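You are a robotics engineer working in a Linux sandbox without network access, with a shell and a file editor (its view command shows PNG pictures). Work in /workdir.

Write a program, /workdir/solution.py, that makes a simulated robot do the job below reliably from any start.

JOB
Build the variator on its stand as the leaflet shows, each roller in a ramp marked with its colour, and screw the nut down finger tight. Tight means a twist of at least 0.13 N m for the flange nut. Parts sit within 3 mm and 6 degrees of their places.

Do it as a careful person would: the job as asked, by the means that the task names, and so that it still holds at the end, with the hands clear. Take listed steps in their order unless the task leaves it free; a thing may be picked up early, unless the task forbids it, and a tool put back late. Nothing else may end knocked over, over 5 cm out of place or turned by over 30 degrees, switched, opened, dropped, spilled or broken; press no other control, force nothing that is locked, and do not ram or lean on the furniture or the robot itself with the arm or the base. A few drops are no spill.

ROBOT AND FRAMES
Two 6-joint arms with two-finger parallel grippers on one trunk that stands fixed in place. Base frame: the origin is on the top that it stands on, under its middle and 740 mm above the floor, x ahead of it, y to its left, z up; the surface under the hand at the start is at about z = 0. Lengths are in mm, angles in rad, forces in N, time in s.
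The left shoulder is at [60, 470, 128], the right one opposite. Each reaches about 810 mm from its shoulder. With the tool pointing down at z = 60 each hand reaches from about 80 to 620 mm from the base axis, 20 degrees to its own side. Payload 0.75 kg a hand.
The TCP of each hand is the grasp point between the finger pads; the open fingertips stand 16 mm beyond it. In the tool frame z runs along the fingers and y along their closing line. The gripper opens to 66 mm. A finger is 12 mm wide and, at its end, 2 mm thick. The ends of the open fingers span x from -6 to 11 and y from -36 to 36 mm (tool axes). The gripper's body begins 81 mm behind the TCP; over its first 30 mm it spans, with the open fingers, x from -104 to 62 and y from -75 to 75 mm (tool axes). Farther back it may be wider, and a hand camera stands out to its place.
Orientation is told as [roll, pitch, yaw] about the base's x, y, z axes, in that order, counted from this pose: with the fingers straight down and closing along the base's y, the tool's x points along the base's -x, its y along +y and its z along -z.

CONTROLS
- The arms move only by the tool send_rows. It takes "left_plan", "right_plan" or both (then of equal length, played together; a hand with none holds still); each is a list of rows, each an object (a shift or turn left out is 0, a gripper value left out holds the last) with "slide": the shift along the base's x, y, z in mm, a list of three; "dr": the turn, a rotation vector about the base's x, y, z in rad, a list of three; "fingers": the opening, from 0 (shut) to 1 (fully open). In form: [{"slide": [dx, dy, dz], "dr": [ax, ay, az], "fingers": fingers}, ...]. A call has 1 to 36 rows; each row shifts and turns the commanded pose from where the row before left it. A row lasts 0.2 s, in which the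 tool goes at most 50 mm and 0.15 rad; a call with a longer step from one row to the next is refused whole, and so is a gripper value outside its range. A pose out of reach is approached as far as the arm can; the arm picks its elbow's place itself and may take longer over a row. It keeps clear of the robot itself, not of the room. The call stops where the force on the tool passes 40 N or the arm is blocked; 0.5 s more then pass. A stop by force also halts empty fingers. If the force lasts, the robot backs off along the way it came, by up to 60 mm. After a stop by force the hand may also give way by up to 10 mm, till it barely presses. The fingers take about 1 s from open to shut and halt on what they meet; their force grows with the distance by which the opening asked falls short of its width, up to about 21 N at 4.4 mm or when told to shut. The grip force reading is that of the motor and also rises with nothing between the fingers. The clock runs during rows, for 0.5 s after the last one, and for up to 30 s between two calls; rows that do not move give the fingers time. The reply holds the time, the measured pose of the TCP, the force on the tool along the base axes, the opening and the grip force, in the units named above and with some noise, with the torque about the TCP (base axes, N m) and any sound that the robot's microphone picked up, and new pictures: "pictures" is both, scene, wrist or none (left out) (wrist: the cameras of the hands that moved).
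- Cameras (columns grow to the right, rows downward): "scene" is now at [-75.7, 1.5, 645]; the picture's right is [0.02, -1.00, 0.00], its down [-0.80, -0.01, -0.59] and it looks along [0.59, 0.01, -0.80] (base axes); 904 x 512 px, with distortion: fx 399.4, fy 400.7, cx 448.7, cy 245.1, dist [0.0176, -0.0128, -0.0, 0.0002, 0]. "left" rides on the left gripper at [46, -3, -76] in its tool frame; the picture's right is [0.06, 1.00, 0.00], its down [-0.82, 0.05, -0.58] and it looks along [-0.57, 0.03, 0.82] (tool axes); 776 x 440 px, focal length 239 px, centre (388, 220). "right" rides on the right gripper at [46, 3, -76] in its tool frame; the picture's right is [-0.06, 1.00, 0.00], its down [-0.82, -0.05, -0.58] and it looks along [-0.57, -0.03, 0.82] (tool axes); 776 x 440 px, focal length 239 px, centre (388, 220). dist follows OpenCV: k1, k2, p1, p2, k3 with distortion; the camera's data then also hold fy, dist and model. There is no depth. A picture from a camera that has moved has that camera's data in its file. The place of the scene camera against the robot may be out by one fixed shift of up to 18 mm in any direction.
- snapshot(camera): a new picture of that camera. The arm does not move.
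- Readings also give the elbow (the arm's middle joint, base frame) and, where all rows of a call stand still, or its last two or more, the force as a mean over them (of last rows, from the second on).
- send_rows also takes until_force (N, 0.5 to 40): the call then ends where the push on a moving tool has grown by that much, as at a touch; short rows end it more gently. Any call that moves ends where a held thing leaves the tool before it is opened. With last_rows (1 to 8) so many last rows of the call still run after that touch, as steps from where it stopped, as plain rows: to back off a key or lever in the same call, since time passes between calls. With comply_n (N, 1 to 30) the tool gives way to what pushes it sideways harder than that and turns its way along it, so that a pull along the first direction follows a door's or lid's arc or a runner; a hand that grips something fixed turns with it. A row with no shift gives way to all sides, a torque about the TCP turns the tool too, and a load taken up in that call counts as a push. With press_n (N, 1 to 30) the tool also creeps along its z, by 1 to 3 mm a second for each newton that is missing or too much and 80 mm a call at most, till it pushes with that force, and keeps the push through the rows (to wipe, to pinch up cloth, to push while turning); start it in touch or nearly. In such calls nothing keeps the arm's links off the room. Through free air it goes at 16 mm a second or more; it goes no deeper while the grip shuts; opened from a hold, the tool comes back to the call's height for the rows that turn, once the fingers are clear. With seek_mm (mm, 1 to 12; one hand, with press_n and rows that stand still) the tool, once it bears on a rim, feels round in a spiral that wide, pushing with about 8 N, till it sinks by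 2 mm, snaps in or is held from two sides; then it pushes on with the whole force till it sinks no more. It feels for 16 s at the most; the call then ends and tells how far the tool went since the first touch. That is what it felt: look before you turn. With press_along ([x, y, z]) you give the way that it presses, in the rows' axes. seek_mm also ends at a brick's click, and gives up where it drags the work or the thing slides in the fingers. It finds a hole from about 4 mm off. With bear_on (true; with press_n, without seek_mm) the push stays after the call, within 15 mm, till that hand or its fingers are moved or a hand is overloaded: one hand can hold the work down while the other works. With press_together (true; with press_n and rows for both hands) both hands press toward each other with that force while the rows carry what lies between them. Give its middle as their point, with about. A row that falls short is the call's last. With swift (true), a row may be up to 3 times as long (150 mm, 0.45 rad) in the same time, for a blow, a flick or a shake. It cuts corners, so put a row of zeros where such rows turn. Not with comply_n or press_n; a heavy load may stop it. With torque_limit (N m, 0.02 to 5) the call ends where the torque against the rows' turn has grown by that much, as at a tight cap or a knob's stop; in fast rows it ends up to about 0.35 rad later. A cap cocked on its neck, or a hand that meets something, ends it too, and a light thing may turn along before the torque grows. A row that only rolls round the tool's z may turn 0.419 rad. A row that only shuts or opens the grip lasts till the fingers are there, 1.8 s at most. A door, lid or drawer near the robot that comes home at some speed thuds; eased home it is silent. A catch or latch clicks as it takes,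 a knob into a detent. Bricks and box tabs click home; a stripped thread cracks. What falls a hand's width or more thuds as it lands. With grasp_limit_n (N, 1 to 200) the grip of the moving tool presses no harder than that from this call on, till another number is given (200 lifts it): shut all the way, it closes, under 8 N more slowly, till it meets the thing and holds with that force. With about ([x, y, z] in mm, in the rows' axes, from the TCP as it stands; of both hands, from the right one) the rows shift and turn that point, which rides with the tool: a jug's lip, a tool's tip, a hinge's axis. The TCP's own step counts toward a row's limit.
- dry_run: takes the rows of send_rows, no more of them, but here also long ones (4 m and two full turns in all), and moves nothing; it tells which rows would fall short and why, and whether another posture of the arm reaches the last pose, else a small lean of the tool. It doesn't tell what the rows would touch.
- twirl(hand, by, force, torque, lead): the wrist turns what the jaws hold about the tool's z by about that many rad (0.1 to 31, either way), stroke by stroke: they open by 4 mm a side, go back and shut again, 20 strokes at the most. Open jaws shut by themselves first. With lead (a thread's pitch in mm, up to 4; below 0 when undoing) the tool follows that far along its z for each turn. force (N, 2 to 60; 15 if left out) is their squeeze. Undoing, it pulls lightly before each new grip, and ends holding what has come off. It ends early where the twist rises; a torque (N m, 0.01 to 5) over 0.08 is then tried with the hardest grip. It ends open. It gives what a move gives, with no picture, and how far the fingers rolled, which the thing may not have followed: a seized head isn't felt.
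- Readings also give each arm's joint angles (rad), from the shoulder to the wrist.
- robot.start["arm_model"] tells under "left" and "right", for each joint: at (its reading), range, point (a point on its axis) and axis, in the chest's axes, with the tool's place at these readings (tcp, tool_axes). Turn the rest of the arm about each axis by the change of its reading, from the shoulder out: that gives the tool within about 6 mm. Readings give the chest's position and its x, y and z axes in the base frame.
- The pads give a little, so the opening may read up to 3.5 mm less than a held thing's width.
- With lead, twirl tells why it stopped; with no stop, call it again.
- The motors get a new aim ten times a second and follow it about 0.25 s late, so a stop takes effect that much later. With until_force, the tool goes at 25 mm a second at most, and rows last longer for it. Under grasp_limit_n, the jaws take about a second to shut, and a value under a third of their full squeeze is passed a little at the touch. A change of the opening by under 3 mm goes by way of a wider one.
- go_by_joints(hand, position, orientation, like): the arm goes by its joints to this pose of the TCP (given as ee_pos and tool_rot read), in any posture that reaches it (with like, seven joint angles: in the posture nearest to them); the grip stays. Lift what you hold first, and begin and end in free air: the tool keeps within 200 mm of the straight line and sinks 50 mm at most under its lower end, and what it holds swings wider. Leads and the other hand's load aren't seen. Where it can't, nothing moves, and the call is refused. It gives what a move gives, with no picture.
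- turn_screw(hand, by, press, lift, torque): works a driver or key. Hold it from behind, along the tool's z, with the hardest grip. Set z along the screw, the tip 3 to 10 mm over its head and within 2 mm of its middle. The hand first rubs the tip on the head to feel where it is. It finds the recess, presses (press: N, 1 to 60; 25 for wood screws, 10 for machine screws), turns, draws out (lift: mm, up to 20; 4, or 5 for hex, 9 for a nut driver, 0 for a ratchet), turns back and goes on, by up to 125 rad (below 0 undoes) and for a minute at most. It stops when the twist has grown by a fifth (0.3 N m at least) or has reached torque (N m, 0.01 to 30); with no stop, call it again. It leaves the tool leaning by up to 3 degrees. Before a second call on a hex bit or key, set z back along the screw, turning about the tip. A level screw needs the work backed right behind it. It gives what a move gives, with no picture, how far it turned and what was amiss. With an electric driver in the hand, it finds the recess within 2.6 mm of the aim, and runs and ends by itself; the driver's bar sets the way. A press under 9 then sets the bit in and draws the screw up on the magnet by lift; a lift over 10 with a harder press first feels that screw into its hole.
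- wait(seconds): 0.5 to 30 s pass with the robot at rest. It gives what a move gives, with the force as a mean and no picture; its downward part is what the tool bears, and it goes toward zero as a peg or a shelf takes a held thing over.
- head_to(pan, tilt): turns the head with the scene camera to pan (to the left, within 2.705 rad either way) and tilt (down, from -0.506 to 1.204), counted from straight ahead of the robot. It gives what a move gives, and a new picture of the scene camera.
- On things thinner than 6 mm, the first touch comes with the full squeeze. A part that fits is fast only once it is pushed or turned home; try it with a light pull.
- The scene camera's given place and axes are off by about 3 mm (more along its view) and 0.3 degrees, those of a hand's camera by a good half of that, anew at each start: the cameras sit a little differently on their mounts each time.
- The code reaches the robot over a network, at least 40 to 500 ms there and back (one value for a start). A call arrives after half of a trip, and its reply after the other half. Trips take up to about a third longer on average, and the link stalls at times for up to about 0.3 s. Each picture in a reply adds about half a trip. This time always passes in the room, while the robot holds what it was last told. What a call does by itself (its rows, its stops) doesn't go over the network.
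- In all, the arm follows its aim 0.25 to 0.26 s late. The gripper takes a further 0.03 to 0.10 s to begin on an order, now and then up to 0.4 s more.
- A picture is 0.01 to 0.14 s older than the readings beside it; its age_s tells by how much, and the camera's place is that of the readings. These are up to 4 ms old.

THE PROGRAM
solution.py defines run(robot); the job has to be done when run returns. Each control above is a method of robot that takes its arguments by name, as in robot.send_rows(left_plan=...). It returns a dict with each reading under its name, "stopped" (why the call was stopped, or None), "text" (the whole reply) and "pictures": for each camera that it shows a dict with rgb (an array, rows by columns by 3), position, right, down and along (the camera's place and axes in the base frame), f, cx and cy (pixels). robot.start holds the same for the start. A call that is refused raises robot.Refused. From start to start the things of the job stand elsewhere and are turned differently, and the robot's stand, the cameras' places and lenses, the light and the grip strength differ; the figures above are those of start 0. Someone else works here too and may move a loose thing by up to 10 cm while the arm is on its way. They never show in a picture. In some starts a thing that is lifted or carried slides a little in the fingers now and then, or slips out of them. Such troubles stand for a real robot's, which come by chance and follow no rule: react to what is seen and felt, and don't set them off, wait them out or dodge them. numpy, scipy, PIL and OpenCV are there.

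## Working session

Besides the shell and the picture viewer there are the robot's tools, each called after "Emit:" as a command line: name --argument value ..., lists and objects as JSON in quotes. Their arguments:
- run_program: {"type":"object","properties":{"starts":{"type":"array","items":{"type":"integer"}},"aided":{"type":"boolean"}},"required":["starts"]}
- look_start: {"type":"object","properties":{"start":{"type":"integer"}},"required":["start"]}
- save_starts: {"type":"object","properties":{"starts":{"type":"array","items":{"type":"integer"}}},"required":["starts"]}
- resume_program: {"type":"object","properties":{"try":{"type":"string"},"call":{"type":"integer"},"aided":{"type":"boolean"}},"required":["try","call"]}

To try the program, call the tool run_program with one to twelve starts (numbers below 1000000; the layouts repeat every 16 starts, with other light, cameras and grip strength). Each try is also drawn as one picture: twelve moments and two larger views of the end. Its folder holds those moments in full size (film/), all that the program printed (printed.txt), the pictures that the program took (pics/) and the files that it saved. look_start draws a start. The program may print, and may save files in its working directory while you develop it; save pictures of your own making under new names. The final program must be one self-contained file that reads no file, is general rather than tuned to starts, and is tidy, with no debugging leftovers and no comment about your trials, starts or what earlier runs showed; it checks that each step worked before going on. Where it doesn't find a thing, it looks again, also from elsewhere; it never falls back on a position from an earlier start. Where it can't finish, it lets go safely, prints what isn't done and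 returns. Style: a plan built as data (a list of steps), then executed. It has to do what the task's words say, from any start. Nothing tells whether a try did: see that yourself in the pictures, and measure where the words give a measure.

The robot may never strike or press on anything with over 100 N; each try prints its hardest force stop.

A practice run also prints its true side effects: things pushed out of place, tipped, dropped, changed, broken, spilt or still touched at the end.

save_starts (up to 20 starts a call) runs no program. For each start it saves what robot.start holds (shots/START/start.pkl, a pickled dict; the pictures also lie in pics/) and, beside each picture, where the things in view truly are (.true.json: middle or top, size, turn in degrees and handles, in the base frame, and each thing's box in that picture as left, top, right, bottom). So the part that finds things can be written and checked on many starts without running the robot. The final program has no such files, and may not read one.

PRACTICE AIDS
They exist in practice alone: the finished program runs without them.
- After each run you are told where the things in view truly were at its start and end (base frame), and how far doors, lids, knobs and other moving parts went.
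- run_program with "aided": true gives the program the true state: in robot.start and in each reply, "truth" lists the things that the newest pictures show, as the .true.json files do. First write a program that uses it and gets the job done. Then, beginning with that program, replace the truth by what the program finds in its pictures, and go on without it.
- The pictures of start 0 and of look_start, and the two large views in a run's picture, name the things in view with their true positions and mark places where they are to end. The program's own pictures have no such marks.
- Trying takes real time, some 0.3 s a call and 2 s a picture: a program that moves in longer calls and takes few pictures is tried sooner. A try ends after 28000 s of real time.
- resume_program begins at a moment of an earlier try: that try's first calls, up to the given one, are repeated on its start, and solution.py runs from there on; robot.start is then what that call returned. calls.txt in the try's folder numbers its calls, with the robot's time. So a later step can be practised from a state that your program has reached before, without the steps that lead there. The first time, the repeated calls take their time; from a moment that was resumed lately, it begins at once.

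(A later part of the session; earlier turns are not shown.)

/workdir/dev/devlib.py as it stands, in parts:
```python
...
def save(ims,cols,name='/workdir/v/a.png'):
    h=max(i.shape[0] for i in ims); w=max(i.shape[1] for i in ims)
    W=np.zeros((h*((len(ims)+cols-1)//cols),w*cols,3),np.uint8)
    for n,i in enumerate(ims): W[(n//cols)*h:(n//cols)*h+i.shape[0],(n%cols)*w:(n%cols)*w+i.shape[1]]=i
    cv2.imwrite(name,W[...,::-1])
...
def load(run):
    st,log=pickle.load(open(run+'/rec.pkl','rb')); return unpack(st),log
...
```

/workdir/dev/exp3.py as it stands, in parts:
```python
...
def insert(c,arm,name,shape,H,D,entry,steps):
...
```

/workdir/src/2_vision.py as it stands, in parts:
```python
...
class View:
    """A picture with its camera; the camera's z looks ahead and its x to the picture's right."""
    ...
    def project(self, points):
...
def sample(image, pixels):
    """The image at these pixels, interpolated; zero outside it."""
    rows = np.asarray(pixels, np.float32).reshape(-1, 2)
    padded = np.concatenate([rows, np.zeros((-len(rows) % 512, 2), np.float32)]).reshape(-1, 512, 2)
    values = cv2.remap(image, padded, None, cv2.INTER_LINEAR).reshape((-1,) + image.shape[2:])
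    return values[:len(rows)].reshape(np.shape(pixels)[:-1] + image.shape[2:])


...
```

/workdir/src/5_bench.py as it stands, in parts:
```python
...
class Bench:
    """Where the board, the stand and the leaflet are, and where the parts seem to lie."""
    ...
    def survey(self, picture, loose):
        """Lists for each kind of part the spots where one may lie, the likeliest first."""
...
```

```bash
cd /workdir && cat src/5_bench.py dev/sv.py dev/lay.py dev/devlib.py dev/hooks.py
```

```text
# ---------------------------------------------------------------- the bench, from the scene camera

CHART = np.stack(np.meshgrid(np.arange(50.0, 600, 2), np.arange(-540.0, 400, 2), [BOARD[2]], indexing="ij"), -1)[:, :, 0]

# An upright cylinder that the hands keep away from.
Post = namedtuple("Post", "p radius top")
ROBOT_POSTS = [Post(np.zeros(3), 62, 60), Post(np.zeros(3), 40, 700),
               Post(np.array([60.0, 470, 0]), 130, 130), Post(np.array([60.0, -470, 0]), 130, 130)]


def peaks(score, least, apart, count):
    """The places on the chart where the score is highest."""
    score, found = score.copy(), []
    while len(found) < count and score.max() > least:
        found.append(CHART[np.unravel_index(score.argmax(), score.shape)])
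        score[np.linalg.norm(CHART - found[-1], axis=2) < apart] = 0
    return found


def blurred(image, mm):
    return cv2.GaussianBlur(image.astype(np.float32), (0, 0), mm / 2)


class Bench:
    """Where the board, the stand and the leaflet are, and where the parts seem to lie."""

    def __init__(self, picture):
        self.camera = camera_of(picture)
        view = View(picture)
        red, _, blue = sample(view.rgb, view.project(CHART)).transpose(2, 0, 1)
        warmth = (red - blue) / (red + blue + 20)
        spot = CHART[np.unravel_index(blurred(warmth, 25).argmin(), warmth.shape)]
        wood = cv2.boxFilter(warmth, -1, (int(BOARD[1]), int(BOARD[0])), borderType=cv2.BORDER_CONSTANT)
        middle = flat(CHART[np.unravel_index(wood.argmax(), wood.shape)])
        poses = [upright(middle + dz * Z, a * DEG) for a in range(-12, 13, 2) for dz in (-12, 0, 12)]
        top = best_fit(view, board, poses, 40, [30, 30, 30, 1e-3, 1e-3, 0.1])
        self.camera = self.camera.shifted(-top.pose.p[2] * Z)
        self.board = upright(flat(top.pose.p), top.pose.yaw)
        view = View(picture, self.camera)
        poses = [upright(spot, self.board.yaw + a * DEG) for a in range(-90, 90, 10)]
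        base = best_fit(view, stand_base, poses, 30, [20, 20, 0.1, 1e-3, 1e-3, 0.1])
        if min(top.share, base.share) < 0.4:
            raise Failed("the board with the stand is not in view")
        self.stand = upright(flat(base.pose.p) + BOARD[2] * Z, base.pose.yaw)
        behind = self.board.points((BOARD[0] + 50) * X)
        poses = [upright(behind + y * Y, a * DEG) for a in range(-12, 13, 3) for y in (-100, 0, 100)]
        sheet = best_fit(view, leaflet, poses, 70, [30, 30, 1, 0.01, 0.05, 0.1])
        self.leaflet = sheet.pose if sheet.share > 0.3 else self.board @ upright((BOARD[0] + 15) * X)
        self.debug = top, base, sheet
        self.spots, self.posts, self.rails = {}, [], []

    def off_board(self, points):
        """How far these points lie beyond the board's edge; below 0 on it."""
        return np.max(abs(self.board.inverse().points(points)[..., :2]) - BOARD[:2], -1)

    def floor(self, points):
        return np.where(self.off_board(points) < 0, BOARD[2], 0.0)

    def floors(self, spot, radius):
        """The heights on which a thing near this spot may lie."""
        off = self.off_board(spot)
        return [z for z, possible in ((0.0, off > -radius), (BOARD[2], off < radius)) if possible]

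    def survey(self, picture, loose):
        """Lists for each kind of part the spots where one may lie, the likeliest first."""
        view = View(picture, self.camera)
        chart = sample(view.rgb, view.project(CHART))
        view.hide(self.leaflet.points([s * 215 * Y + t * LEAFLET_RISE for s in (-1, 1) for t in (-4, 300)]))
        view.hide(self.stand.points([[x, y, z] for x in (-52, 52) for y in (-67, 67) for z in (0, 14)]), 1)
        view.hide(self.stand.points(cylinder(12, SHAFT_TOP)))
        if PULLEY not in loose:
            view.hide(self.stand.points(cylinder(58, 60)))
        for post in ROBOT_POSTS:
            view.hide(post.p + cylinder(post.radius + 5, min(post.top, 400)))
        self.spots, self.posts = {}, []

        def free():
            return view.sees(view.project(CHART))

        light = chart.sum(2) + 20
        busy = np.hypot(*np.gradient(np.log(light))) * blurred(free(), 3) ** 8
        brass = (2 * chart[..., 1] - chart[..., 0] - chart[..., 2]) / light
        for kind, score in ((PULLEY, blurred(busy, 22)), (PLATE, blurred(brass, 20) - blurred(brass, 60))):
            if kind in loose:
                fits = [search(view, kind, spot, 24, self.floors(spot, 50)) for spot in peaks(score * free(), 0, 60, 2)]
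                fits.sort(key=lambda fit: -fit.share)
                self.debug += tuple(fits)
                self.spots[kind.name] = [middle_of(kind, fit.pose) for fit in fits]
                self.posts.append(Post(fits[0].pose.p, kind.radius, fits[0].pose.p[2] + kind.height + 3))
                view.hide(fits[0].pose.points(cylinder(kind.radius, kind.height)))

        plain = cv2.medianBlur(chart.astype(np.uint8), 23).astype(np.float32)
        change = (chart - plain) / (plain.sum(2, keepdims=True) / 3 + 10)
        hue = (chart[..., 0] - chart[..., 1]) / (chart[..., 0] + chart[..., 1] + 10)
        hue = blurred(hue - (plain[..., 0] - plain[..., 1]) / (plain[..., 0] + plain[..., 1] + 10), 3.5) * free()
        for kind, sign in ((RED_ROLLER, 1), (GREEN_ROLLER, -1)):
            self.spots[kind.name] = []
            for spot in peaks(sign * hue, 0.13, 16, 5):
                self.spots[kind.name].append(view.along_sight(spot, self.floor(spot) + 9))
                view.hide(self.spots[kind.name][-1] + cylinder(13, 18) - 9 * Z)
        size = blurred(np.linalg.norm(change, axis=2), 2)
        size = blurred(cv2.morphologyEx(size, cv2.MORPH_OPEN, np.ones((5, 5), np.uint8)), 4) * free()
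        self.size = size
        self.small = peaks(size, 0.05, 30, 6)
        for kind in (SLEEVE, NUT):
            if kind in loose:
                fits = [search(view, kind, spot, 14, self.floors(spot, 25)) for spot in self.small]
                self.spots[kind.name] = fits


def cylinder(radius, top):
    return np.concatenate([ring(radius, z, ANY, 16).points for z in (0, top)])
import sys,time; sys.path.insert(0,'dev')
from devlib import *
NAME={'sleeve':'steel sleeve','pulley':'variator pulley','ramp plate':'ramp plate','flange nut':'flange nut'}
def truth_of(s):
    T={}
    for k in range(s%16,64,16):
        for f in glob.glob(f'shots/{k}/pics/*.true.json'):
            j=json.load(open(f)); j=j if isinstance(j,list) else j.get('things',j.get('truth'))
            for t in j: T.setdefault(t['name'],t)
    return T
if __name__=='__main__':
  ims=[]
  for s in [int(a) for a in sys.argv[1:]]:
    st=pickle.load(open(f'shots/{s}/start.pkl','rb')); T=truth_of(s); t0=time.time()
    try: b=Bench(st['pictures']['scene'])
    except Failed as e: print(s,e); continue
    t1=time.time(); b.survey(st['pictures']['scene'],[SLEEVE,PULLEY,PLATE,NUT]); t2=time.time()
    off=flat(b.stand.p-T['variator stand']['centre'])
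    o=f"{s:2d} t {t1-t0:.1f} {t2-t1:.1f} off{off[:2].round()} dz{b.camera.p[2]-st['pictures']['scene']['position'][2]:.0f} sh"+' '.join('%.2f'%f.share for f in b.debug)+f" leaf{(b.leaflet.p-off)[:2].round()} R{len(b.spots['red roller'])}G{len(b.spots['green roller'])}"
    for k in('pulley','ramp plate'): o+=' %s %.0f'%(k[-5:],norm(flat(b.spots[k][0]-off-T[NAME[k]]['centre'])))
    o+=' | '+' '.join('%.2f'%b.size[int((p[0]-50)/2),int((p[1]+540)/2)] for p in b.small)
    for k,K in(('sleeve',SLEEVE),('flange nut',NUT)):
        o+=' | '+' '.join('%.2f%s'%(f.share,'*' if norm(flat(middle_of(K,f.pose)-off-T[NAME[k]]['centre']))<25 else '') for f in b.spots[k])
    print(o)
import sys; sys.path.insert(0,'dev')
from devlib import *
for s in range(16):
    T={}
    for k in range(s,64,16):
        for f in glob.glob(f'shots/{k}/pics/*.true.json'):
            j=json.load(open(f)); j=j if isinstance(j,list) else j.get('things',j.get('truth'))
            for t in j: T.setdefault(t['name'],t)
    o=f'{s:2d} '
    for n in ('steel sleeve','variator pulley','ramp plate','flange nut'):
        t=T.get(n)
        if not t: o+=' ? '; continue
        c=np.array(t['centre']); o+=f"{n.split()[1]} ({c[0]:.0f},{c[1]:.0f},{c[2]:.0f}) R{norm(c[:2]-[60,-470]):.0f} L{norm(c[:2]-[60,470]):.0f} | "
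    t=T.get('variator leaflet',dict(centre=[0,0])); o+=f"leaf {t['centre'][:2]} {t.get('yaw')}"
    print(o)
st=pickle.load(open('shots/0/start.pkl','rb')); print(st['arm_model']['right']['range'])
import sys,glob,pickle,os,json
ns={}
SRC=sorted(glob.glob('/workdir/src/*.py'))
for f in SRC: exec(compile(open(f).read(),f,'exec'),globals())
np.set_printoptions(precision=2,suppress=True,linewidth=200)
def overlay(view,items,k=3,box=None,size=None,text=None,mask=True):
    im=np.clip(view.rgb,0,255)
    if mask: im=im*(0.6+0.4*view.clear[...,None])+(1-view.clear[...,None])*[0,0,40]
    im=np.clip(im,0,255).astype(np.uint8)
    px=[outline(view,s,p)[1] for s,p in items]
    if box is None:
        a=np.vstack(px); a=a[(a[:,0]>0)&(a[:,0]<im.shape[1])&(a[:,1]>0)&(a[:,1]<im.shape[0])]
        if len(a)==0: a=np.array([[0,0],[im.shape[1],im.shape[0]]])
        c=(a.min(0)+a.max(0))/2; h=max((a.max(0)-a.min(0)).max()/2+12,30); box=(int(c[0]-h),int(c[1]-h),int(c[0]+h),int(c[1]+h))
    x0,y0,x1,y1=box
    if size: k=size/(x1-x0)
    M=np.array([[k,0,(0.5-x0)*k-.5],[0,k,(0.5-y0)*k-.5]])
    im=cv2.warpAffine(im,M,(int((x1-x0)*k),int((y1-y0)*k)),flags=cv2.INTER_CUBIC)
    for n,p in enumerate(px):
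        for u in p@M[:,:2].T+M[:,2]:
            if np.all(abs(u)<1e4): cv2.circle(im,(int(u[0]*16),int(u[1]*16)),20,[(255,0,255),(0,255,255),(255,255,0),(0,0,255)][n%4],-1,cv2.LINE_AA,4)
    if text: cv2.putText(im,text,(4,16),0,0.5,(0,0,0),3); cv2.putText(im,text,(4,16),0,0.5,(255,255,255),1)
    return im
def save(ims,cols,name='/workdir/v/a.png'):
    h=max(i.shape[0] for i in ims); w=max(i.shape[1] for i in ims)
    W=np.zeros((h*((len(ims)+cols-1)//cols),w*cols,3),np.uint8)
    for n,i in enumerate(ims): W[(n//cols)*h:(n//cols)*h+i.shape[0],(n%cols)*w:(n%cols)*w+i.shape[1]]=i
    cv2.imwrite(name,W[...,::-1])
def read_pose(r,h): return Pose(np.array(r[h+'_ee_pos']),Rotation.from_euler('xyz',r[h+'_tool_rot']).as_matrix()@TOOL_DOWN)
def bundle(mk,par,free,views,poses,slack,iters=(3,2,2,2),verbose=True):
    """mk(par)->shape; joint fit of dims and poses (poses have priors)"""
    par=dict(par); prior=list(poses); poses=list(poses); st=1/np.array(slack,float)
    for reach in iters:
        H=np.zeros((len(free),)*2); g=np.zeros(len(free)); sh=[]
        for i,v in enumerate(views):
            f=fit_shape(v,mk(par),poses[i],slack,(reach+1,reach,reach),prior[i]); poses[i]=pose=f.pose; sh.append(f.share)
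            part,px,nm=outline(v,mk(par),pose); seen=v.sees(px)
            s,stg=find_edges(v,px,nm,part.tone,reach)
            w=seen*np.clip((stg-3)/12,0,1)/(1+(s/(0.35*reach))**2)**2
            pts=pose.points(part.points)
            A=np.stack([np.sum((v.project(pts+.01*a)-px)*nm,1)/.01 for a in(X,Y,Z)],1); A=np.c_[A,np.cross(pts-pose.p,A)]
            B=[]
            for k in free:
                for e in(1e-4,-1e-4,1e-6):
                    p2=outline(v,mk({**par,k:par[k]+e}),pose)[1]
                    if p2.shape==px.shape: break
                B.append(np.sum((p2-px)*nm,1)/e)
            B=np.array(B).T
            AA=A.T@(A*w[:,None])+np.diag(st**2); AB=A.T@(B*w[:,None])
            ga=A.T@(w*s)+st**2*np.r_[prior[i].p-pose.p,turn_vector(prior[i].R@pose.R.T)]
            H+=B.T@(B*w[:,None])-AB.T@np.linalg.solve(AA,AB); g+=B.T@(w*s)-AB.T@np.linalg.solve(AA,ga)
        d=np.linalg.solve(H+np.eye(len(free))*.3,g)
        for k,x in zip(free,d): par[k]+=x
    if verbose: print({k:round(float(par[k]),2) for k in free},'share',np.round(np.percentile(sh,[0,50]),2))
    poses=[fit_shape(v,mk(par),p,slack,(3,2,2),q).pose for v,p,q in zip(views,poses,prior)]
    return par,poses
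def unpack(r):
    r=dict(r); r['pictures']={k:{**p,'rgb':cv2.imdecode(p['rgb'],1)} for k,p in r['pictures'].items()}; return r
def load(run):
    st,log=pickle.load(open(run+'/rec.pkl','rb')); return unpack(st),log
class FakeCell:
    def __init__(s,st): s.robot=s; s.start=st
import pickle, traceback, glob, os, sys
np.set_printoptions(precision=2,suppress=True,linewidth=200)
REPLAY=None
class Recorder:
    def __init__(s,robot):
        s.r=robot; s.Refused=getattr(robot,'Refused',KeyError); s.log=[]; s.t=0; s.old=[]
        if REPLAY:
            st,log=pickle.load(open(glob.glob('/workdir/runs/'+REPLAY[0]+'*')[0]+'/rec.pkl','rb')); s.start=s.unpack(st); s.old=log[:REPLAY[1]]
        else: s.start=robot.start
    def pack(s,r):
        r=dict(r); r['pictures']={k:{**p,'rgb':cv2.imencode('.png',p['rgb'])[1]} for k,p in (r.get('pictures') or {}).items()}; return r
    def unpack(s,r):
        r=dict(r); r['pictures']={k:{**p,'rgb':cv2.imdecode(p['rgb'],1)} for k,p in r['pictures'].items()}; return r
    def __getattr__(s,name):
        def f(**a):
            n=len(s.log)
            if n<len(s.old):
                assert s.old[n][0]==name,(n,name,s.old[n][0]); s.log.append(s.old[n]); r=s.unpack(s.old[n][2])
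                if n+1==len(s.old): print('---- live')
            else: r=getattr(s.r,name)(**a); s.log.append((name,a,s.pack(r)))
            s.t=r.get('t',s.t); s.last=r; return r
        return f
    def dump(s): pickle.dump((s.pack(s.start),s.log),open('rec.pkl','wb'))
def truth(r,name):
    return [t for t in r.get('truth',[]) if name in t['name']]
```

```bash
cd /workdir && cat dev/exph.py dev/exp3.py dev/exp5.py; python dev/lay.py
```

```text
class Cell:
    def __init__(self, robot):
        self.robot = robot
        self.arms = {side: Arm(self, side) for side in ("left", "right")}
    def call(self, control, **arguments):
        reply = getattr(self.robot, control)(**arguments)
        for arm in self.arms.values():
            arm.read(reply)
        self.last=reply
        return reply
S=upright([295,-60,10])
def calib(arm,poses):
    for n,g in enumerate(poses):
        arm.move(g,look=True,opening=66); v=arm.look()
        if n==0:
            v2=View(arm.picture,arm.mount)
            f=fit_shape(v2,fingertips(arm.width),upright([0,0,0]),[2,2,2,1e-4,1e-4,1e-4],(10,7,5,3,2,2))
            arm.mount=arm.mount.shifted(-f.pose.p); print('mount',f.pose.p,f.share); v=arm.look()
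        sh=disc(40,2.5); ps=[upright(S.p,a*DEG) for a in range(-9,10,3)]
        sc=scan(v,stand_base,ps,sh,2.5); i,j=np.unravel_index(sc.argmax(),sc.shape)
        f=fit_shape(v,stand_base,ps[i].shifted(sh[j]),[20,20,20,.1,.1,.1],(14,10,6,4))
        f=fit_shape(v,bare_stand,f.pose,[20,20,20,.1,.1,.1],(6,4,3,2,2))
        print('stand',f.pose.p-S.p,np.degrees(turn_vector(f.pose.R)),f.share,f.count)
        arm.calibrate(S@f.pose.inverse()@v.camera)
    print(np.degrees(arm.errors[:6]),arm.errors[6:12])
def run(robot):
    robot=Recorder(robot)
    import sys; out=sys.stdout; sys.stdout=open('out.txt','w')
    try: run0(robot)
    except Exception: traceback.print_exc(file=__import__('sys').stdout)
    sys.stdout.close(); sys.stdout=out; robot.dump()
np.set_printoptions(precision=2,suppress=True,linewidth=200)
KINDS=dict(sleeve=(sleeve,22,44,38,None),pulley=(pulley,18.5,50,27,120),plate=(plate,13.6,46,20.5,120),nut=(nut,3.2,36,12,60))
VIEWS=[]
def tp(c,name,i=0):
    t=truth(c.last,name)
    return [(np.array(x['centre']),x.get('yaw'),x.get('tilt'),x.get('foot_top_z')) for x in t]
def tool_at(point,yaw,lean=0.,x=3.4):
    R=tool_turn(yaw,lean); return Pose(point-R@np.array([x,0,16.5]),R)
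def snap(arm,tag,shape,guess,slack,reaches=(8,6,4,3,2,2)):
    v=arm.look(); f=fit_shape(v,shape,guess,slack,reaches)
    VIEWS.append((tag,tuple(v.camera),tuple(arm.pose),arm.width,{**arm.picture,'rgb':cv2.imencode('.png',arm.picture['rgb'])[1]},tuple(f.pose)))
    print(' fit',len(VIEWS)-1,tag,'d',f.pose.p-guess.p,np.degrees(turn_vector(f.pose.R@guess.R.T)),'share %.2f'%f.share,f.count); return f.pose
def pick(c,arm,name,P,yaw,shape,tip,opening,top,x=3.4):
    hi=tool_at(P.p+(top+45)*Z,yaw)
    arm.move(arm.pose.at_height(max(arm.pose.p[2],125)),hi.at_height(125),hi,opening=opening,look=True)
    for _ in range(3):
        if 'roller' in name: break
        t=truth(c.last,name)
        if not t: t=truth(c.robot.snapshot(camera='scene'),name)
        t=t[0]; P2=upright(np.r_[t['centre'][:2],t['centre'][2]-t['size'][2]/2],t['yaw']*DEG)
        if norm(P2.p-P.p)<4: break
        print(' moved',P2.p); P=P2; arm.move(tool_at(P.p+(top+45)*Z,yaw),look=True)
    small=name not in('pulley','plate'); t=.02 if small else .1
    P=snap(arm,name+' far',shape,P,[4,4,2,t,t,.1])
    arm.move(tool_at(P.p+(top+6)*Z,yaw,x=x),look=True,pace=20)
    P=snap(arm,name+' near',shape,P,[4,4,2,t,t,.1])
    g=tool_at(P.p+tip*Z,yaw,x=x)
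    arm.move(g,pace=8); arm.settle(g,.7); print(' at grip',arm.pose.p-g.p)
    P=snap(arm,name+' grip',shape,P,[2,2,2,t,t,.1])
    arm.set_fingers(0); print(' closed',arm.width,arm.squeeze,arm.pose.p-g.p)
    if arm.width<5: raise Failed('empty')
    H=arm.pose.inverse()@P
    arm.move(arm.pose.shifted(25*Z),pace=10,look=True)
    H2=arm.pose.inverse()@snap(arm,name+' held',shape,arm.pose@H,[2,2,2,.05,.05,.05])
    print(' held',H.p,H2.p,arm.width)
    return H2
def insert(c,arm,name,shape,H,D,entry,steps):
    g=D.at_height(entry+12)@H.inverse()
    arm.move(arm.pose.at_height(g.p[2]),g,look=True)
    H=arm.pose.inverse()@snap(arm,name+' over',shape,arm.pose@H,[2,2,2,.05,.05,.05])
    g=D.at_height(entry+3)@H.inverse(); arm.move(g,pace=6); arm.settle(g,.4)
    print(' hover',(arm.pose@H).p-D.p,tp(c,name))
    for z in steps:
        g=D.at_height(z)@H.inverse(); arm.move(g,pace=4,free=False,look=True)
        P=snap(arm,name+' z%d'%z,shape,arm.pose@H,[2,2,2,.05,.05,.05])
        print(' down',z,(arm.pose@H).p-flat(D.p),np.degrees(turn_vector(arm.pose.R@g.R.T)),c.last['right_wrist_force'],tp(c,name),c.last.get('sound'))
    return H
def release(c,arm,name,opening):
    arm.set_fingers(opening); print(' opened',arm.pose.p)
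    arm.move(arm.pose.shifted(45*Z),pace=10,look=True,free=False); print(' after',tp(c,name),tp(c,'stand'))
def run0(robot):
  try:
    c=Cell(robot); arm=c.arms['right']; c.last=robot.start
    L=c.arms['left']; L.move(L.pose.at_height(230),Pose(np.array([260,330,230.]),tool_turn(-.6)))
    c.last=robot.snapshot(camera='scene'); T={t['name']:t for t in c.last['truth']}; rollers=[t for t in c.last['truth'] if 'roller' in t['name']]
    calib(arm,[Pose(S.p+[0,0,150],tool_turn(.5)),Pose(S.p+[-10,-40,120],tool_turn(1.5,.3)),Pose(S.p+[-20,0,115],tool_turn(-.3))])
    def P0(n): t=T[n]; return upright(np.r_[t['centre'][:2],t['centre'][2]-t['size'][2]/2],t['yaw']*DEG)
    B=arm.bearing(S.p)
    P=P0('steel sleeve'); H=pick(c,arm,'sleeve',P,1.2,*KINDS['sleeve'][:4])
    D=upright(S.p,(arm.pose@H).yaw+B-1.2)
    insert(c,arm,'sleeve',sleeve,H,D,88,[76,45,28,22]); release(c,arm,'sleeve',40)
    snap(arm,'sleeve on',sleeve,upright(S.p+[0,0,tp(c,'sleeve')[0][0][2]-29]),[2,2,2,.02,.02,.1])
    P=P0('variator pulley'); y=arm.bearing(P.p); H=pick(c,arm,'pulley',P,y,*KINDS['pulley'][:4])
    want=(arm.pose@H).yaw+B-y; D=upright(S.p,want+wrap(-90*DEG-want,120*DEG))
    insert(c,arm,'pulley',pulley,H,D,88,[75,66,58,50,40,32,28]); release(c,arm,'pulley',46)
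    D=snap(arm,'pulley on',pulley,D.at_height(31.5),[2,2,2,.05,.05,.1]); print(D.p,np.degrees(D.yaw))
    for col,tone,a0 in(('red',RED,0),('green',GREEN,60)):
        for k,t in enumerate([t for t in rollers if col in t['name']]):
            P=Pose(np.array(t['centre']),turn(-X*np.pi/2)); sh=roller(tone)
            H=pick(c,arm,col+' roller',P,0.,sh,2.5,32,9)
            a=D.yaw+(a0+120*k)*DEG; y=.5+wrap(a-.5,np.pi)
            G=Pose(D.p+29.5*toward(a)+15.3*Z,turn(y*Z)@turn(-X*np.pi/2)); H=Pose(H.p,TOOL_DOWN.T@turn(-X*np.pi/2))
            g=G.at_height(95)@H.inverse(); arm.move(arm.pose.at_height(g.p[2]),g)
            g=G.shifted(14*Z)@H.inverse(); arm.move(g,pace=15); arm.settle(g,.6)
            snap(arm,'pulley w roller',pulley,D,[2,2,2,.02,.02,.1])
            g=G.shifted(1*Z)@H.inverse(); arm.move(g,pace=4,free=False,look=True); print(' in',arm.pose.p-g.p)
            snap(arm,'roller in',sh,arm.pose@H,[2,2,2,.05,.05,.05])
            arm.set_fingers(22); arm.move(arm.pose.shifted(35*Z),pace=10,look=True,free=False)
            for q in tp(c,col+' roller'):
                l=turn(-a*Z)@(q[0]-D.p)
                if norm(l[:2]-[28,0])<15: print(' roller at',l,q[1:])
            snap(arm,'roller lies',sh,G,[3,3,2,.05,.05,.05])
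    P=P0('ramp plate'); y=arm.bearing(P.p); H=pick(c,arm,'plate',P,y,*KINDS['plate'][:4])
    want=(arm.pose@H).yaw+B-y; E=upright(S.p,want+wrap(D.yaw-want,120*DEG))
    insert(c,arm,'plate',plate,H,E,80,[72,66,60,55,50,45]); release(c,arm,'plate',42)
    E=snap(arm,'plate on',plate,E.at_height(tp(c,'plate')[0][3][0]),[2,2,2,.05,.05,.1]); print(E.p,np.degrees(E.yaw))
    arm.move(Pose(S.p+[-40,-70,130],tool_turn(1.05,.5)),look=True); snap(arm,'plate side',plate,E,[2,2,2,.05,.05,.1])
    more(c,arm,P0)
  finally: pickle.dump(VIEWS,open('views.pkl','wb'))
REPLAY=('014',218)
def more(c,arm,P0):
    P=P0('flange nut'); b=arm.bearing(P.p); y=b+wrap(P.yaw+90*DEG-b,60*DEG); print(b,y)
    def at(p,y,lean,x=3.4):
        R=turn(-lean*toward(b+np.pi/2))@tool_turn(y); return Pose(p-R@np.array([x,0,16.5]),R)
    lean=.3
    arm.move(arm.pose.at_height(140),at(P.p+100*Z,y,lean),at(P.p+50*Z,y,lean),opening=40,look=True)
    print(tp(c,'nut'))
    P=snap(arm,'nut far',nut,P,[4,4,2,.02,.02,.2])
    arm.move(at(P.p+20*Z,y,lean),look=True,pace=15); P=snap(arm,'nut near',nut,P,[4,4,2,.02,.02,.2])
    g=at(P.p+4.2*Z,y,lean); arm.move(g,pace=6); arm.settle(g,.7); P=snap(arm,'nut grip',nut,P,[4,4,2,.02,.02,.2])
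    arm.set_fingers(0); print(arm.width); H=arm.pose.inverse()@P
    arm.move(arm.pose.shifted(25*Z),pace=10,look=True); H=arm.pose.inverse()@snap(arm,'nut held',nut,arm.pose@H,[2,2,2,.05,.05,.05])
    D=upright([150,-60,0],(arm.pose@H).yaw); g=D@H.inverse()
    arm.move(arm.pose.at_height(90),g.at_height(90),g.shifted(10*Z)); arm.move(g.shifted(-1*Z),pace=4,free=False); arm.set_fingers(36)
    arm.move(arm.pose.shifted(30*Z),pace=10,free=False,look=True); print(tp(c,'nut'))
    P=snap(arm,'nut staged',nut,D,[4,4,2,.02,.02,.2]); y=1.2+wrap(P.yaw+90*DEG-1.2,60*DEG)
    H=pick(c,arm,'nut',P,y,nut,3.2,36,12,x=1.0)
    D=upright(S.p,(arm.pose@H).yaw)
    insert(c,arm,'nut',nut,H,D,88,[87,84,81])
    def roll(to,step,dz=0.,**kw):
        q0=arm.order.copy(); n=int(np.ceil(abs(to-q0[5])/step)); R=arm.chain(q0)[0]
        ax=R.axis; rows=[{'dr':(ax*(to-q0[5])/n).tolist(),'slide':[0,0,dz/n]} for _ in range(n)]
        r=c.call('send_rows',right_plan=rows,pictures='wrist',**kw)
        if r['stopped']: print('STOP',r['stopped']); arm.order=arm.q+arm.sag
        else:
            q0[5]=to; arm.order=arm.solve(arm.chain(q0)[0].shifted(dz*Z),q0)
        print(' roll',round(r['t']),'q5 %.3f'%arm.q[5],'want %.3f'%to,arm.pose.p,'w',arm.width,'T',r['right_wrist_torque'],r['right_wrist_force'],tp(c,'nut'),tp(c,'plate')[0][1],r.get('sound'))
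        return r
    R0=Rotation.from_euler('xyz',c.robot.start['right_tool_rot']).as_matrix()@TOOL_DOWN
    o=arm.chain(arm.order)[0]; new=arm.solve(Pose(o.p,o.R@R0.T@TOOL_DOWN),arm.order); arm.sag+=new-arm.order; arm.order=new; print('sag',arm.sag*1e3,arm.play*1e3)
    arm.move(arm.pose.shifted(-5*Z),pace=3,free=False); print(arm.pose.p,tp(c,'nut'))
    roll(2.8,.14,-.7,torque_limit=.25)
    for k in range(16):
        arm.set_fingers(30); roll(-2.6,.41)
        N=snap(arm,'nut on',nut,upright(np.r_[S.p[:2],tp(c,'nut')[0][0][2]-8.5],tp(c,'nut')[0][1]*DEG),[5,5,5,.01,.01,.1]); print(N.p)
        y=heading(arm.pose.R[:,1])-np.pi/2
        y+=wrap(N.yaw+90*DEG-y+.2,60*DEG)-.2
        g=tool_at(N.p+3.5*Z,y,x=0.); arm.move(g,pace=6); arm.settle(g,.8)
        arm.set_fingers(0); print(' shut',arm.width,arm.pose.p-g.p)
        r=roll(min(arm.order[5]+5.2,2.95),.2,0,torque_limit=.25)
        if r['stopped']: break
    for k in range(4):
        roll(arm.order[5]+.04,.02)
    arm.set_fingers(30); arm.move(arm.pose.shifted(30*Z),pace=10,free=False,look=True)
 0 sleeve (178,3,12) R487 L482 | pulley (315,184,24) R702 L383 | plate (437,-162,21) R487 L736 | nut (197,-181,6) R320 L665 | leaf [621.0, -77.0] -92.0
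 1 sleeve (369,253,29) R786 L378 | pulley (310,105,24) R627 L442 | plate (427,-363,21) R382 L910 | nut (447,-106,16) R531 L694 | leaf [595.0, -29.0] -93.0
 2 sleeve (382,-94,29) R495 L649 | pulley (401,145,24) R703 L471 | plate (403,-306,21) R380 L848 | nut (138,-128,6) R351 L603 | leaf [0, 0] None
 3 sleeve (174,-201,19) R292 L681 | pulley (366,219,24) R754 L396 | plate (431,-59,21) R554 L646 | nut (477,-162,12) R518 L757 | leaf [617.0, -101.0] -87.0
 4 sleeve (430,-119,29) R510 L696 | pulley (166,-74,15) R410 L554 | plate (408,-344,21) R370 L885 | nut (258,107,16) R610 L413 | leaf [609.0, -136.0] -90.0
 5 sleeve (412,72,29) R646 L531 | pulley (267,127,24) R632 L401 | plate (419,-247,21) R423 L802 | nut (167,-123,6) R363 L603 | leaf [0, 0] None
 6 sleeve (439,91,29) R677 L536 | pulley (239,160,24) R655 L358 | plate (402,-270,21) R396 L815 | nut (439,-183,16) R475 L755 | leaf [605.0, -44.0] -87.0
 7 sleeve (171,-163,12) R326 L643 | pulley (353,185,24) R718 L409 | plate (425,-350,21) R384 L898 | nut (418,-119,16) R501 L689 | leaf [0, 0] None
 8 sleeve (231,81,29) R577 L425 | pulley (419,201,24) R761 L449 | plate (436,-316,21) R406 L871 | nut (166,-196,6) R294 L674 | leaf [0, 0] None
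 9 sleeve (449,135,29) R719 L513 | pulley (343,247,24) R771 L360 | plate (156,-170,11) R315 L647 | nut (404,-77,16) R522 L646 | leaf [0, 0] None
10 sleeve (437,133,29) R711 L506 | pulley (318,121,24) R645 L434 | plate (423,-71,21) R539 L651 | nut (175,-108,6) R380 L589 | leaf [627.0, 2.0] -89.0
11 sleeve (357,229,29) R759 L382 | pulley (153,-27,14) R453 L506 | plate (416,-151,21) R478 L716 | nut (405,-4,16) R580 L586 | leaf [587.0, -60.0] -89.0
12 sleeve (434,17,29) R614 L587 | pulley (256,134,24) R635 L389 | plate (426,-126,21) R502 L699 | nut (158,-211,6) R277 L688 | leaf [615.0, -32.0] -88.0
13 sleeve (404,240,29) R789 L414 | pulley (166,54,15) R535 L429 | plate (262,-416,18) R209 L909 | nut (442,-174,16) R483 L749 | leaf [0, 0] None
14 sleeve (437,166,29) R739 L484 | pulley (426,-151,24) R486 L721 | plate (158,-37,11) R444 L516 | nut (433,19,16) R615 L585 | leaf [616.0, -61.0] -91.0
15 sleeve (172,-182,19) R309 L662 | pulley (290,123,24) R636 L416 | plate (415,-40,21) R558 L621 | nut (233,-16,16) R486 L516 | leaf [616.0, -124.0] -94.0
[[-3.05433, 3.05433], [-1.81514, 1.22173], [0.0, 0.0], [0.03491, 3.10669], [-3.05433, 3.05433], [-1.8326, 2.19911], [-3.05433, 3.05433]]
```

View /workdir/start0/pics/000_scene.png

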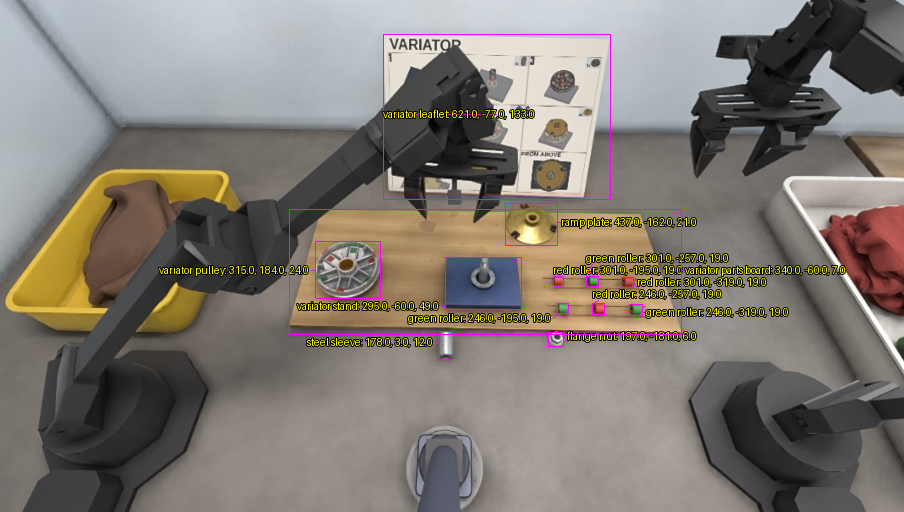

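```bash
cd /workdir && ls runs/017_start4 runs/017_start4/* | head -60; python - <<'E'
import json
j=json.load(open('shots/0/pics/000_scene.true.json'))
j=j if isinstance(j,list) else j.get('things',j.get('truth'))
for t in j: print(t)
E
```

```text
runs/017_start4/calls.txt
runs/017_start4/film.png
runs/017_start4/out.txt
runs/017_start4/printed.txt
runs/017_start4/rec.pkl
runs/017_start4/solution.py
runs/017_start4/views.pkl

runs/017_start4:
calls.txt
film
film.png
out.txt
pics
printed.txt
rec.pkl
solution.py
views.pkl

runs/017_start4/film:
00_416s.png
01_439s.png
02_439s.png
03_465s.png
04_491s.png
05_491s.png
06_517s.png
07_517s.png
08_544s.png
09_573s.png
10_573s.png
11_579s.png

runs/017_start4/pics:
263_right.json
263_right.png
265_right.json
265_right.png
267_right.json
267_right.png
275_right.json
275_right.png
277_right.json
277_right.png
282_right.json
282_right.png
285_right.json
285_right.png
293_right.json
293_right.png
295_right.json
295_right.png
304_right.json
304_right.png
306_right.json
306_right.png
310_right.json
310_right.png
312_right.json
312_right.png
{'name': 'steel sleeve', 'centre': [178.0, 3.0, 12.0], 'size': [24.0, 24.0, 38.0], 'yaw': 92.0, 'tilt': 90, 'foot_top_z': [-2.0, 26.0], 'box': [439, 331, 453, 359]}
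{'name': 'variator pulley', 'centre': [315.0, 184.0, 24.0], 'size': [114.0, 114.0, 28.0], 'yaw': 57.0, 'tilt': 0, 'foot_top_z': [10.0, 38.0], 'box': [315, 241, 380, 298]}
{'name': 'red roller', 'centre': [301.0, -195.0, 19.0], 'size': [18.0, 18.0, 14.0], 'yaw': 0.0, 'tilt': 90, 'foot_top_z': [9.0, 29.0], 'box': [553, 276, 563, 286]}
{'name': 'green roller', 'centre': [246.0, -195.0, 19.0], 'size': [18.0, 18.0, 14.0], 'yaw': 0.0, 'tilt': 90, 'foot_top_z': [9.0, 29.0], 'box': [557, 303, 568, 313]}
{'name': 'red roller', 'centre': [246.0, -257.0, 19.0], 'size': [18.0, 18.0, 14.0], 'yaw': 0.0, 'tilt': 90, 'foot_top_z': [9.0, 29.0], 'box': [592, 303, 604, 314]}
{'name': 'green roller', 'centre': [301.0, -257.0, 19.0], 'size': [18.0, 18.0, 14.0], 'yaw': 0.0, 'tilt': 90, 'foot_top_z': [9.0, 29.0], 'box': [586, 276, 598, 286]}
{'name': 'red roller', 'centre': [301.0, -319.0, 19.0], 'size': [18.0, 18.0, 14.0], 'yaw': 0.0, 'tilt': 90, 'foot_top_z': [9.0, 29.0], 'box': [621, 277, 633, 287]}
{'name': 'green roller', 'centre': [246.0, -319.0, 19.0], 'size': [18.0, 18.0, 14.0], 'yaw': 0.0, 'tilt': 90, 'foot_top_z': [9.0, 29.0], 'box': [629, 304, 642, 315]}
{'name': 'ramp plate', 'centre': [437.0, -162.0, 21.0], 'size': [101.0, 101.0, 23.0], 'yaw': -18.0, 'tilt': 0, 'foot_top_z': [10.0, 33.0], 'box': [505, 203, 557, 245]}
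{'name': 'flange nut', 'centre': [197.0, -181.0, 6.0], 'size': [24.0, 24.0, 12.0], 'yaw': -90.0, 'tilt': 0, 'foot_top_z': [0.0, 12.0], 'box': [548, 332, 563, 346]}
{'name': 'variator stand', 'centre': [295.0, -60.0, 49.0], 'size': [130.0, 100.0, 78.0], 'yaw': -90.0, 'tilt': 0, 'foot_top_z': [10.0, 89.0], 'box': [445, 257, 521, 309]}
{'name': 'variator parts board', 'centre': [340.0, -60.0, 7.0], 'size': [660.0, 260.0, 13.0], 'yaw': -90.0, 'tilt': 0, 'foot_top_z': [0.0, 13.0], 'box': [289, 209, 681, 334]}
{'name': 'variator leaflet', 'centre': [621.0, -77.0, 133.0], 'size': [420.0, 193.0, 265.0], 'yaw': -92.0, 'tilt': 0, 'foot_top_z': [0.0, 265.0], 'box': [383, 34, 610, 199]}
```

```bash
cd /workdir && grep -h moved runs/01[2-7]*/out.txt runs/01[2-7]*/printed.txt | head; cat > dev/ch.py <<'E'
import sys,time; sys.path.insert(0,'dev')
from sv import *
ims=[]
for s in [int(a) for a in sys.argv[1:]]:
    st=pickle.load(open(f'shots/{s}/start.pkl','rb'))
    b=Bench(st['pictures']['scene']); b.survey(st['pictures']['scene'],[PULLEY,PLATE])
    v=View(st['pictures']['scene'],b.camera)
    ch=sample(v.rgb,v.project(CHART))[::-1,::-1].clip(0,255).astype(np.uint8)
    sz=(b.size[::-1,::-1]*500).clip(0,255).astype(np.uint8)
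    ims+=[ch,np.dstack([sz]*3)]
save(ims,2*2 if len(ims)>6 else 2)
E
python dev/ch.py 0 1 2 3 7 9 13 14
```

```text
 moved [ 378. -169.   10.]
 moved [ 370. -177.   10.]
 moved [ 378. -169.   10.]
 moved [ 370. -177.   10.]
 moved [ 378. -169.   10.]
 moved [ 370. -177.   10.]
 moved [ 378. -169.   10.]
 moved [ 370. -177.   10.]
 moved [ 378. -169.   10.]
 moved [ 370. -177.   10.]
```

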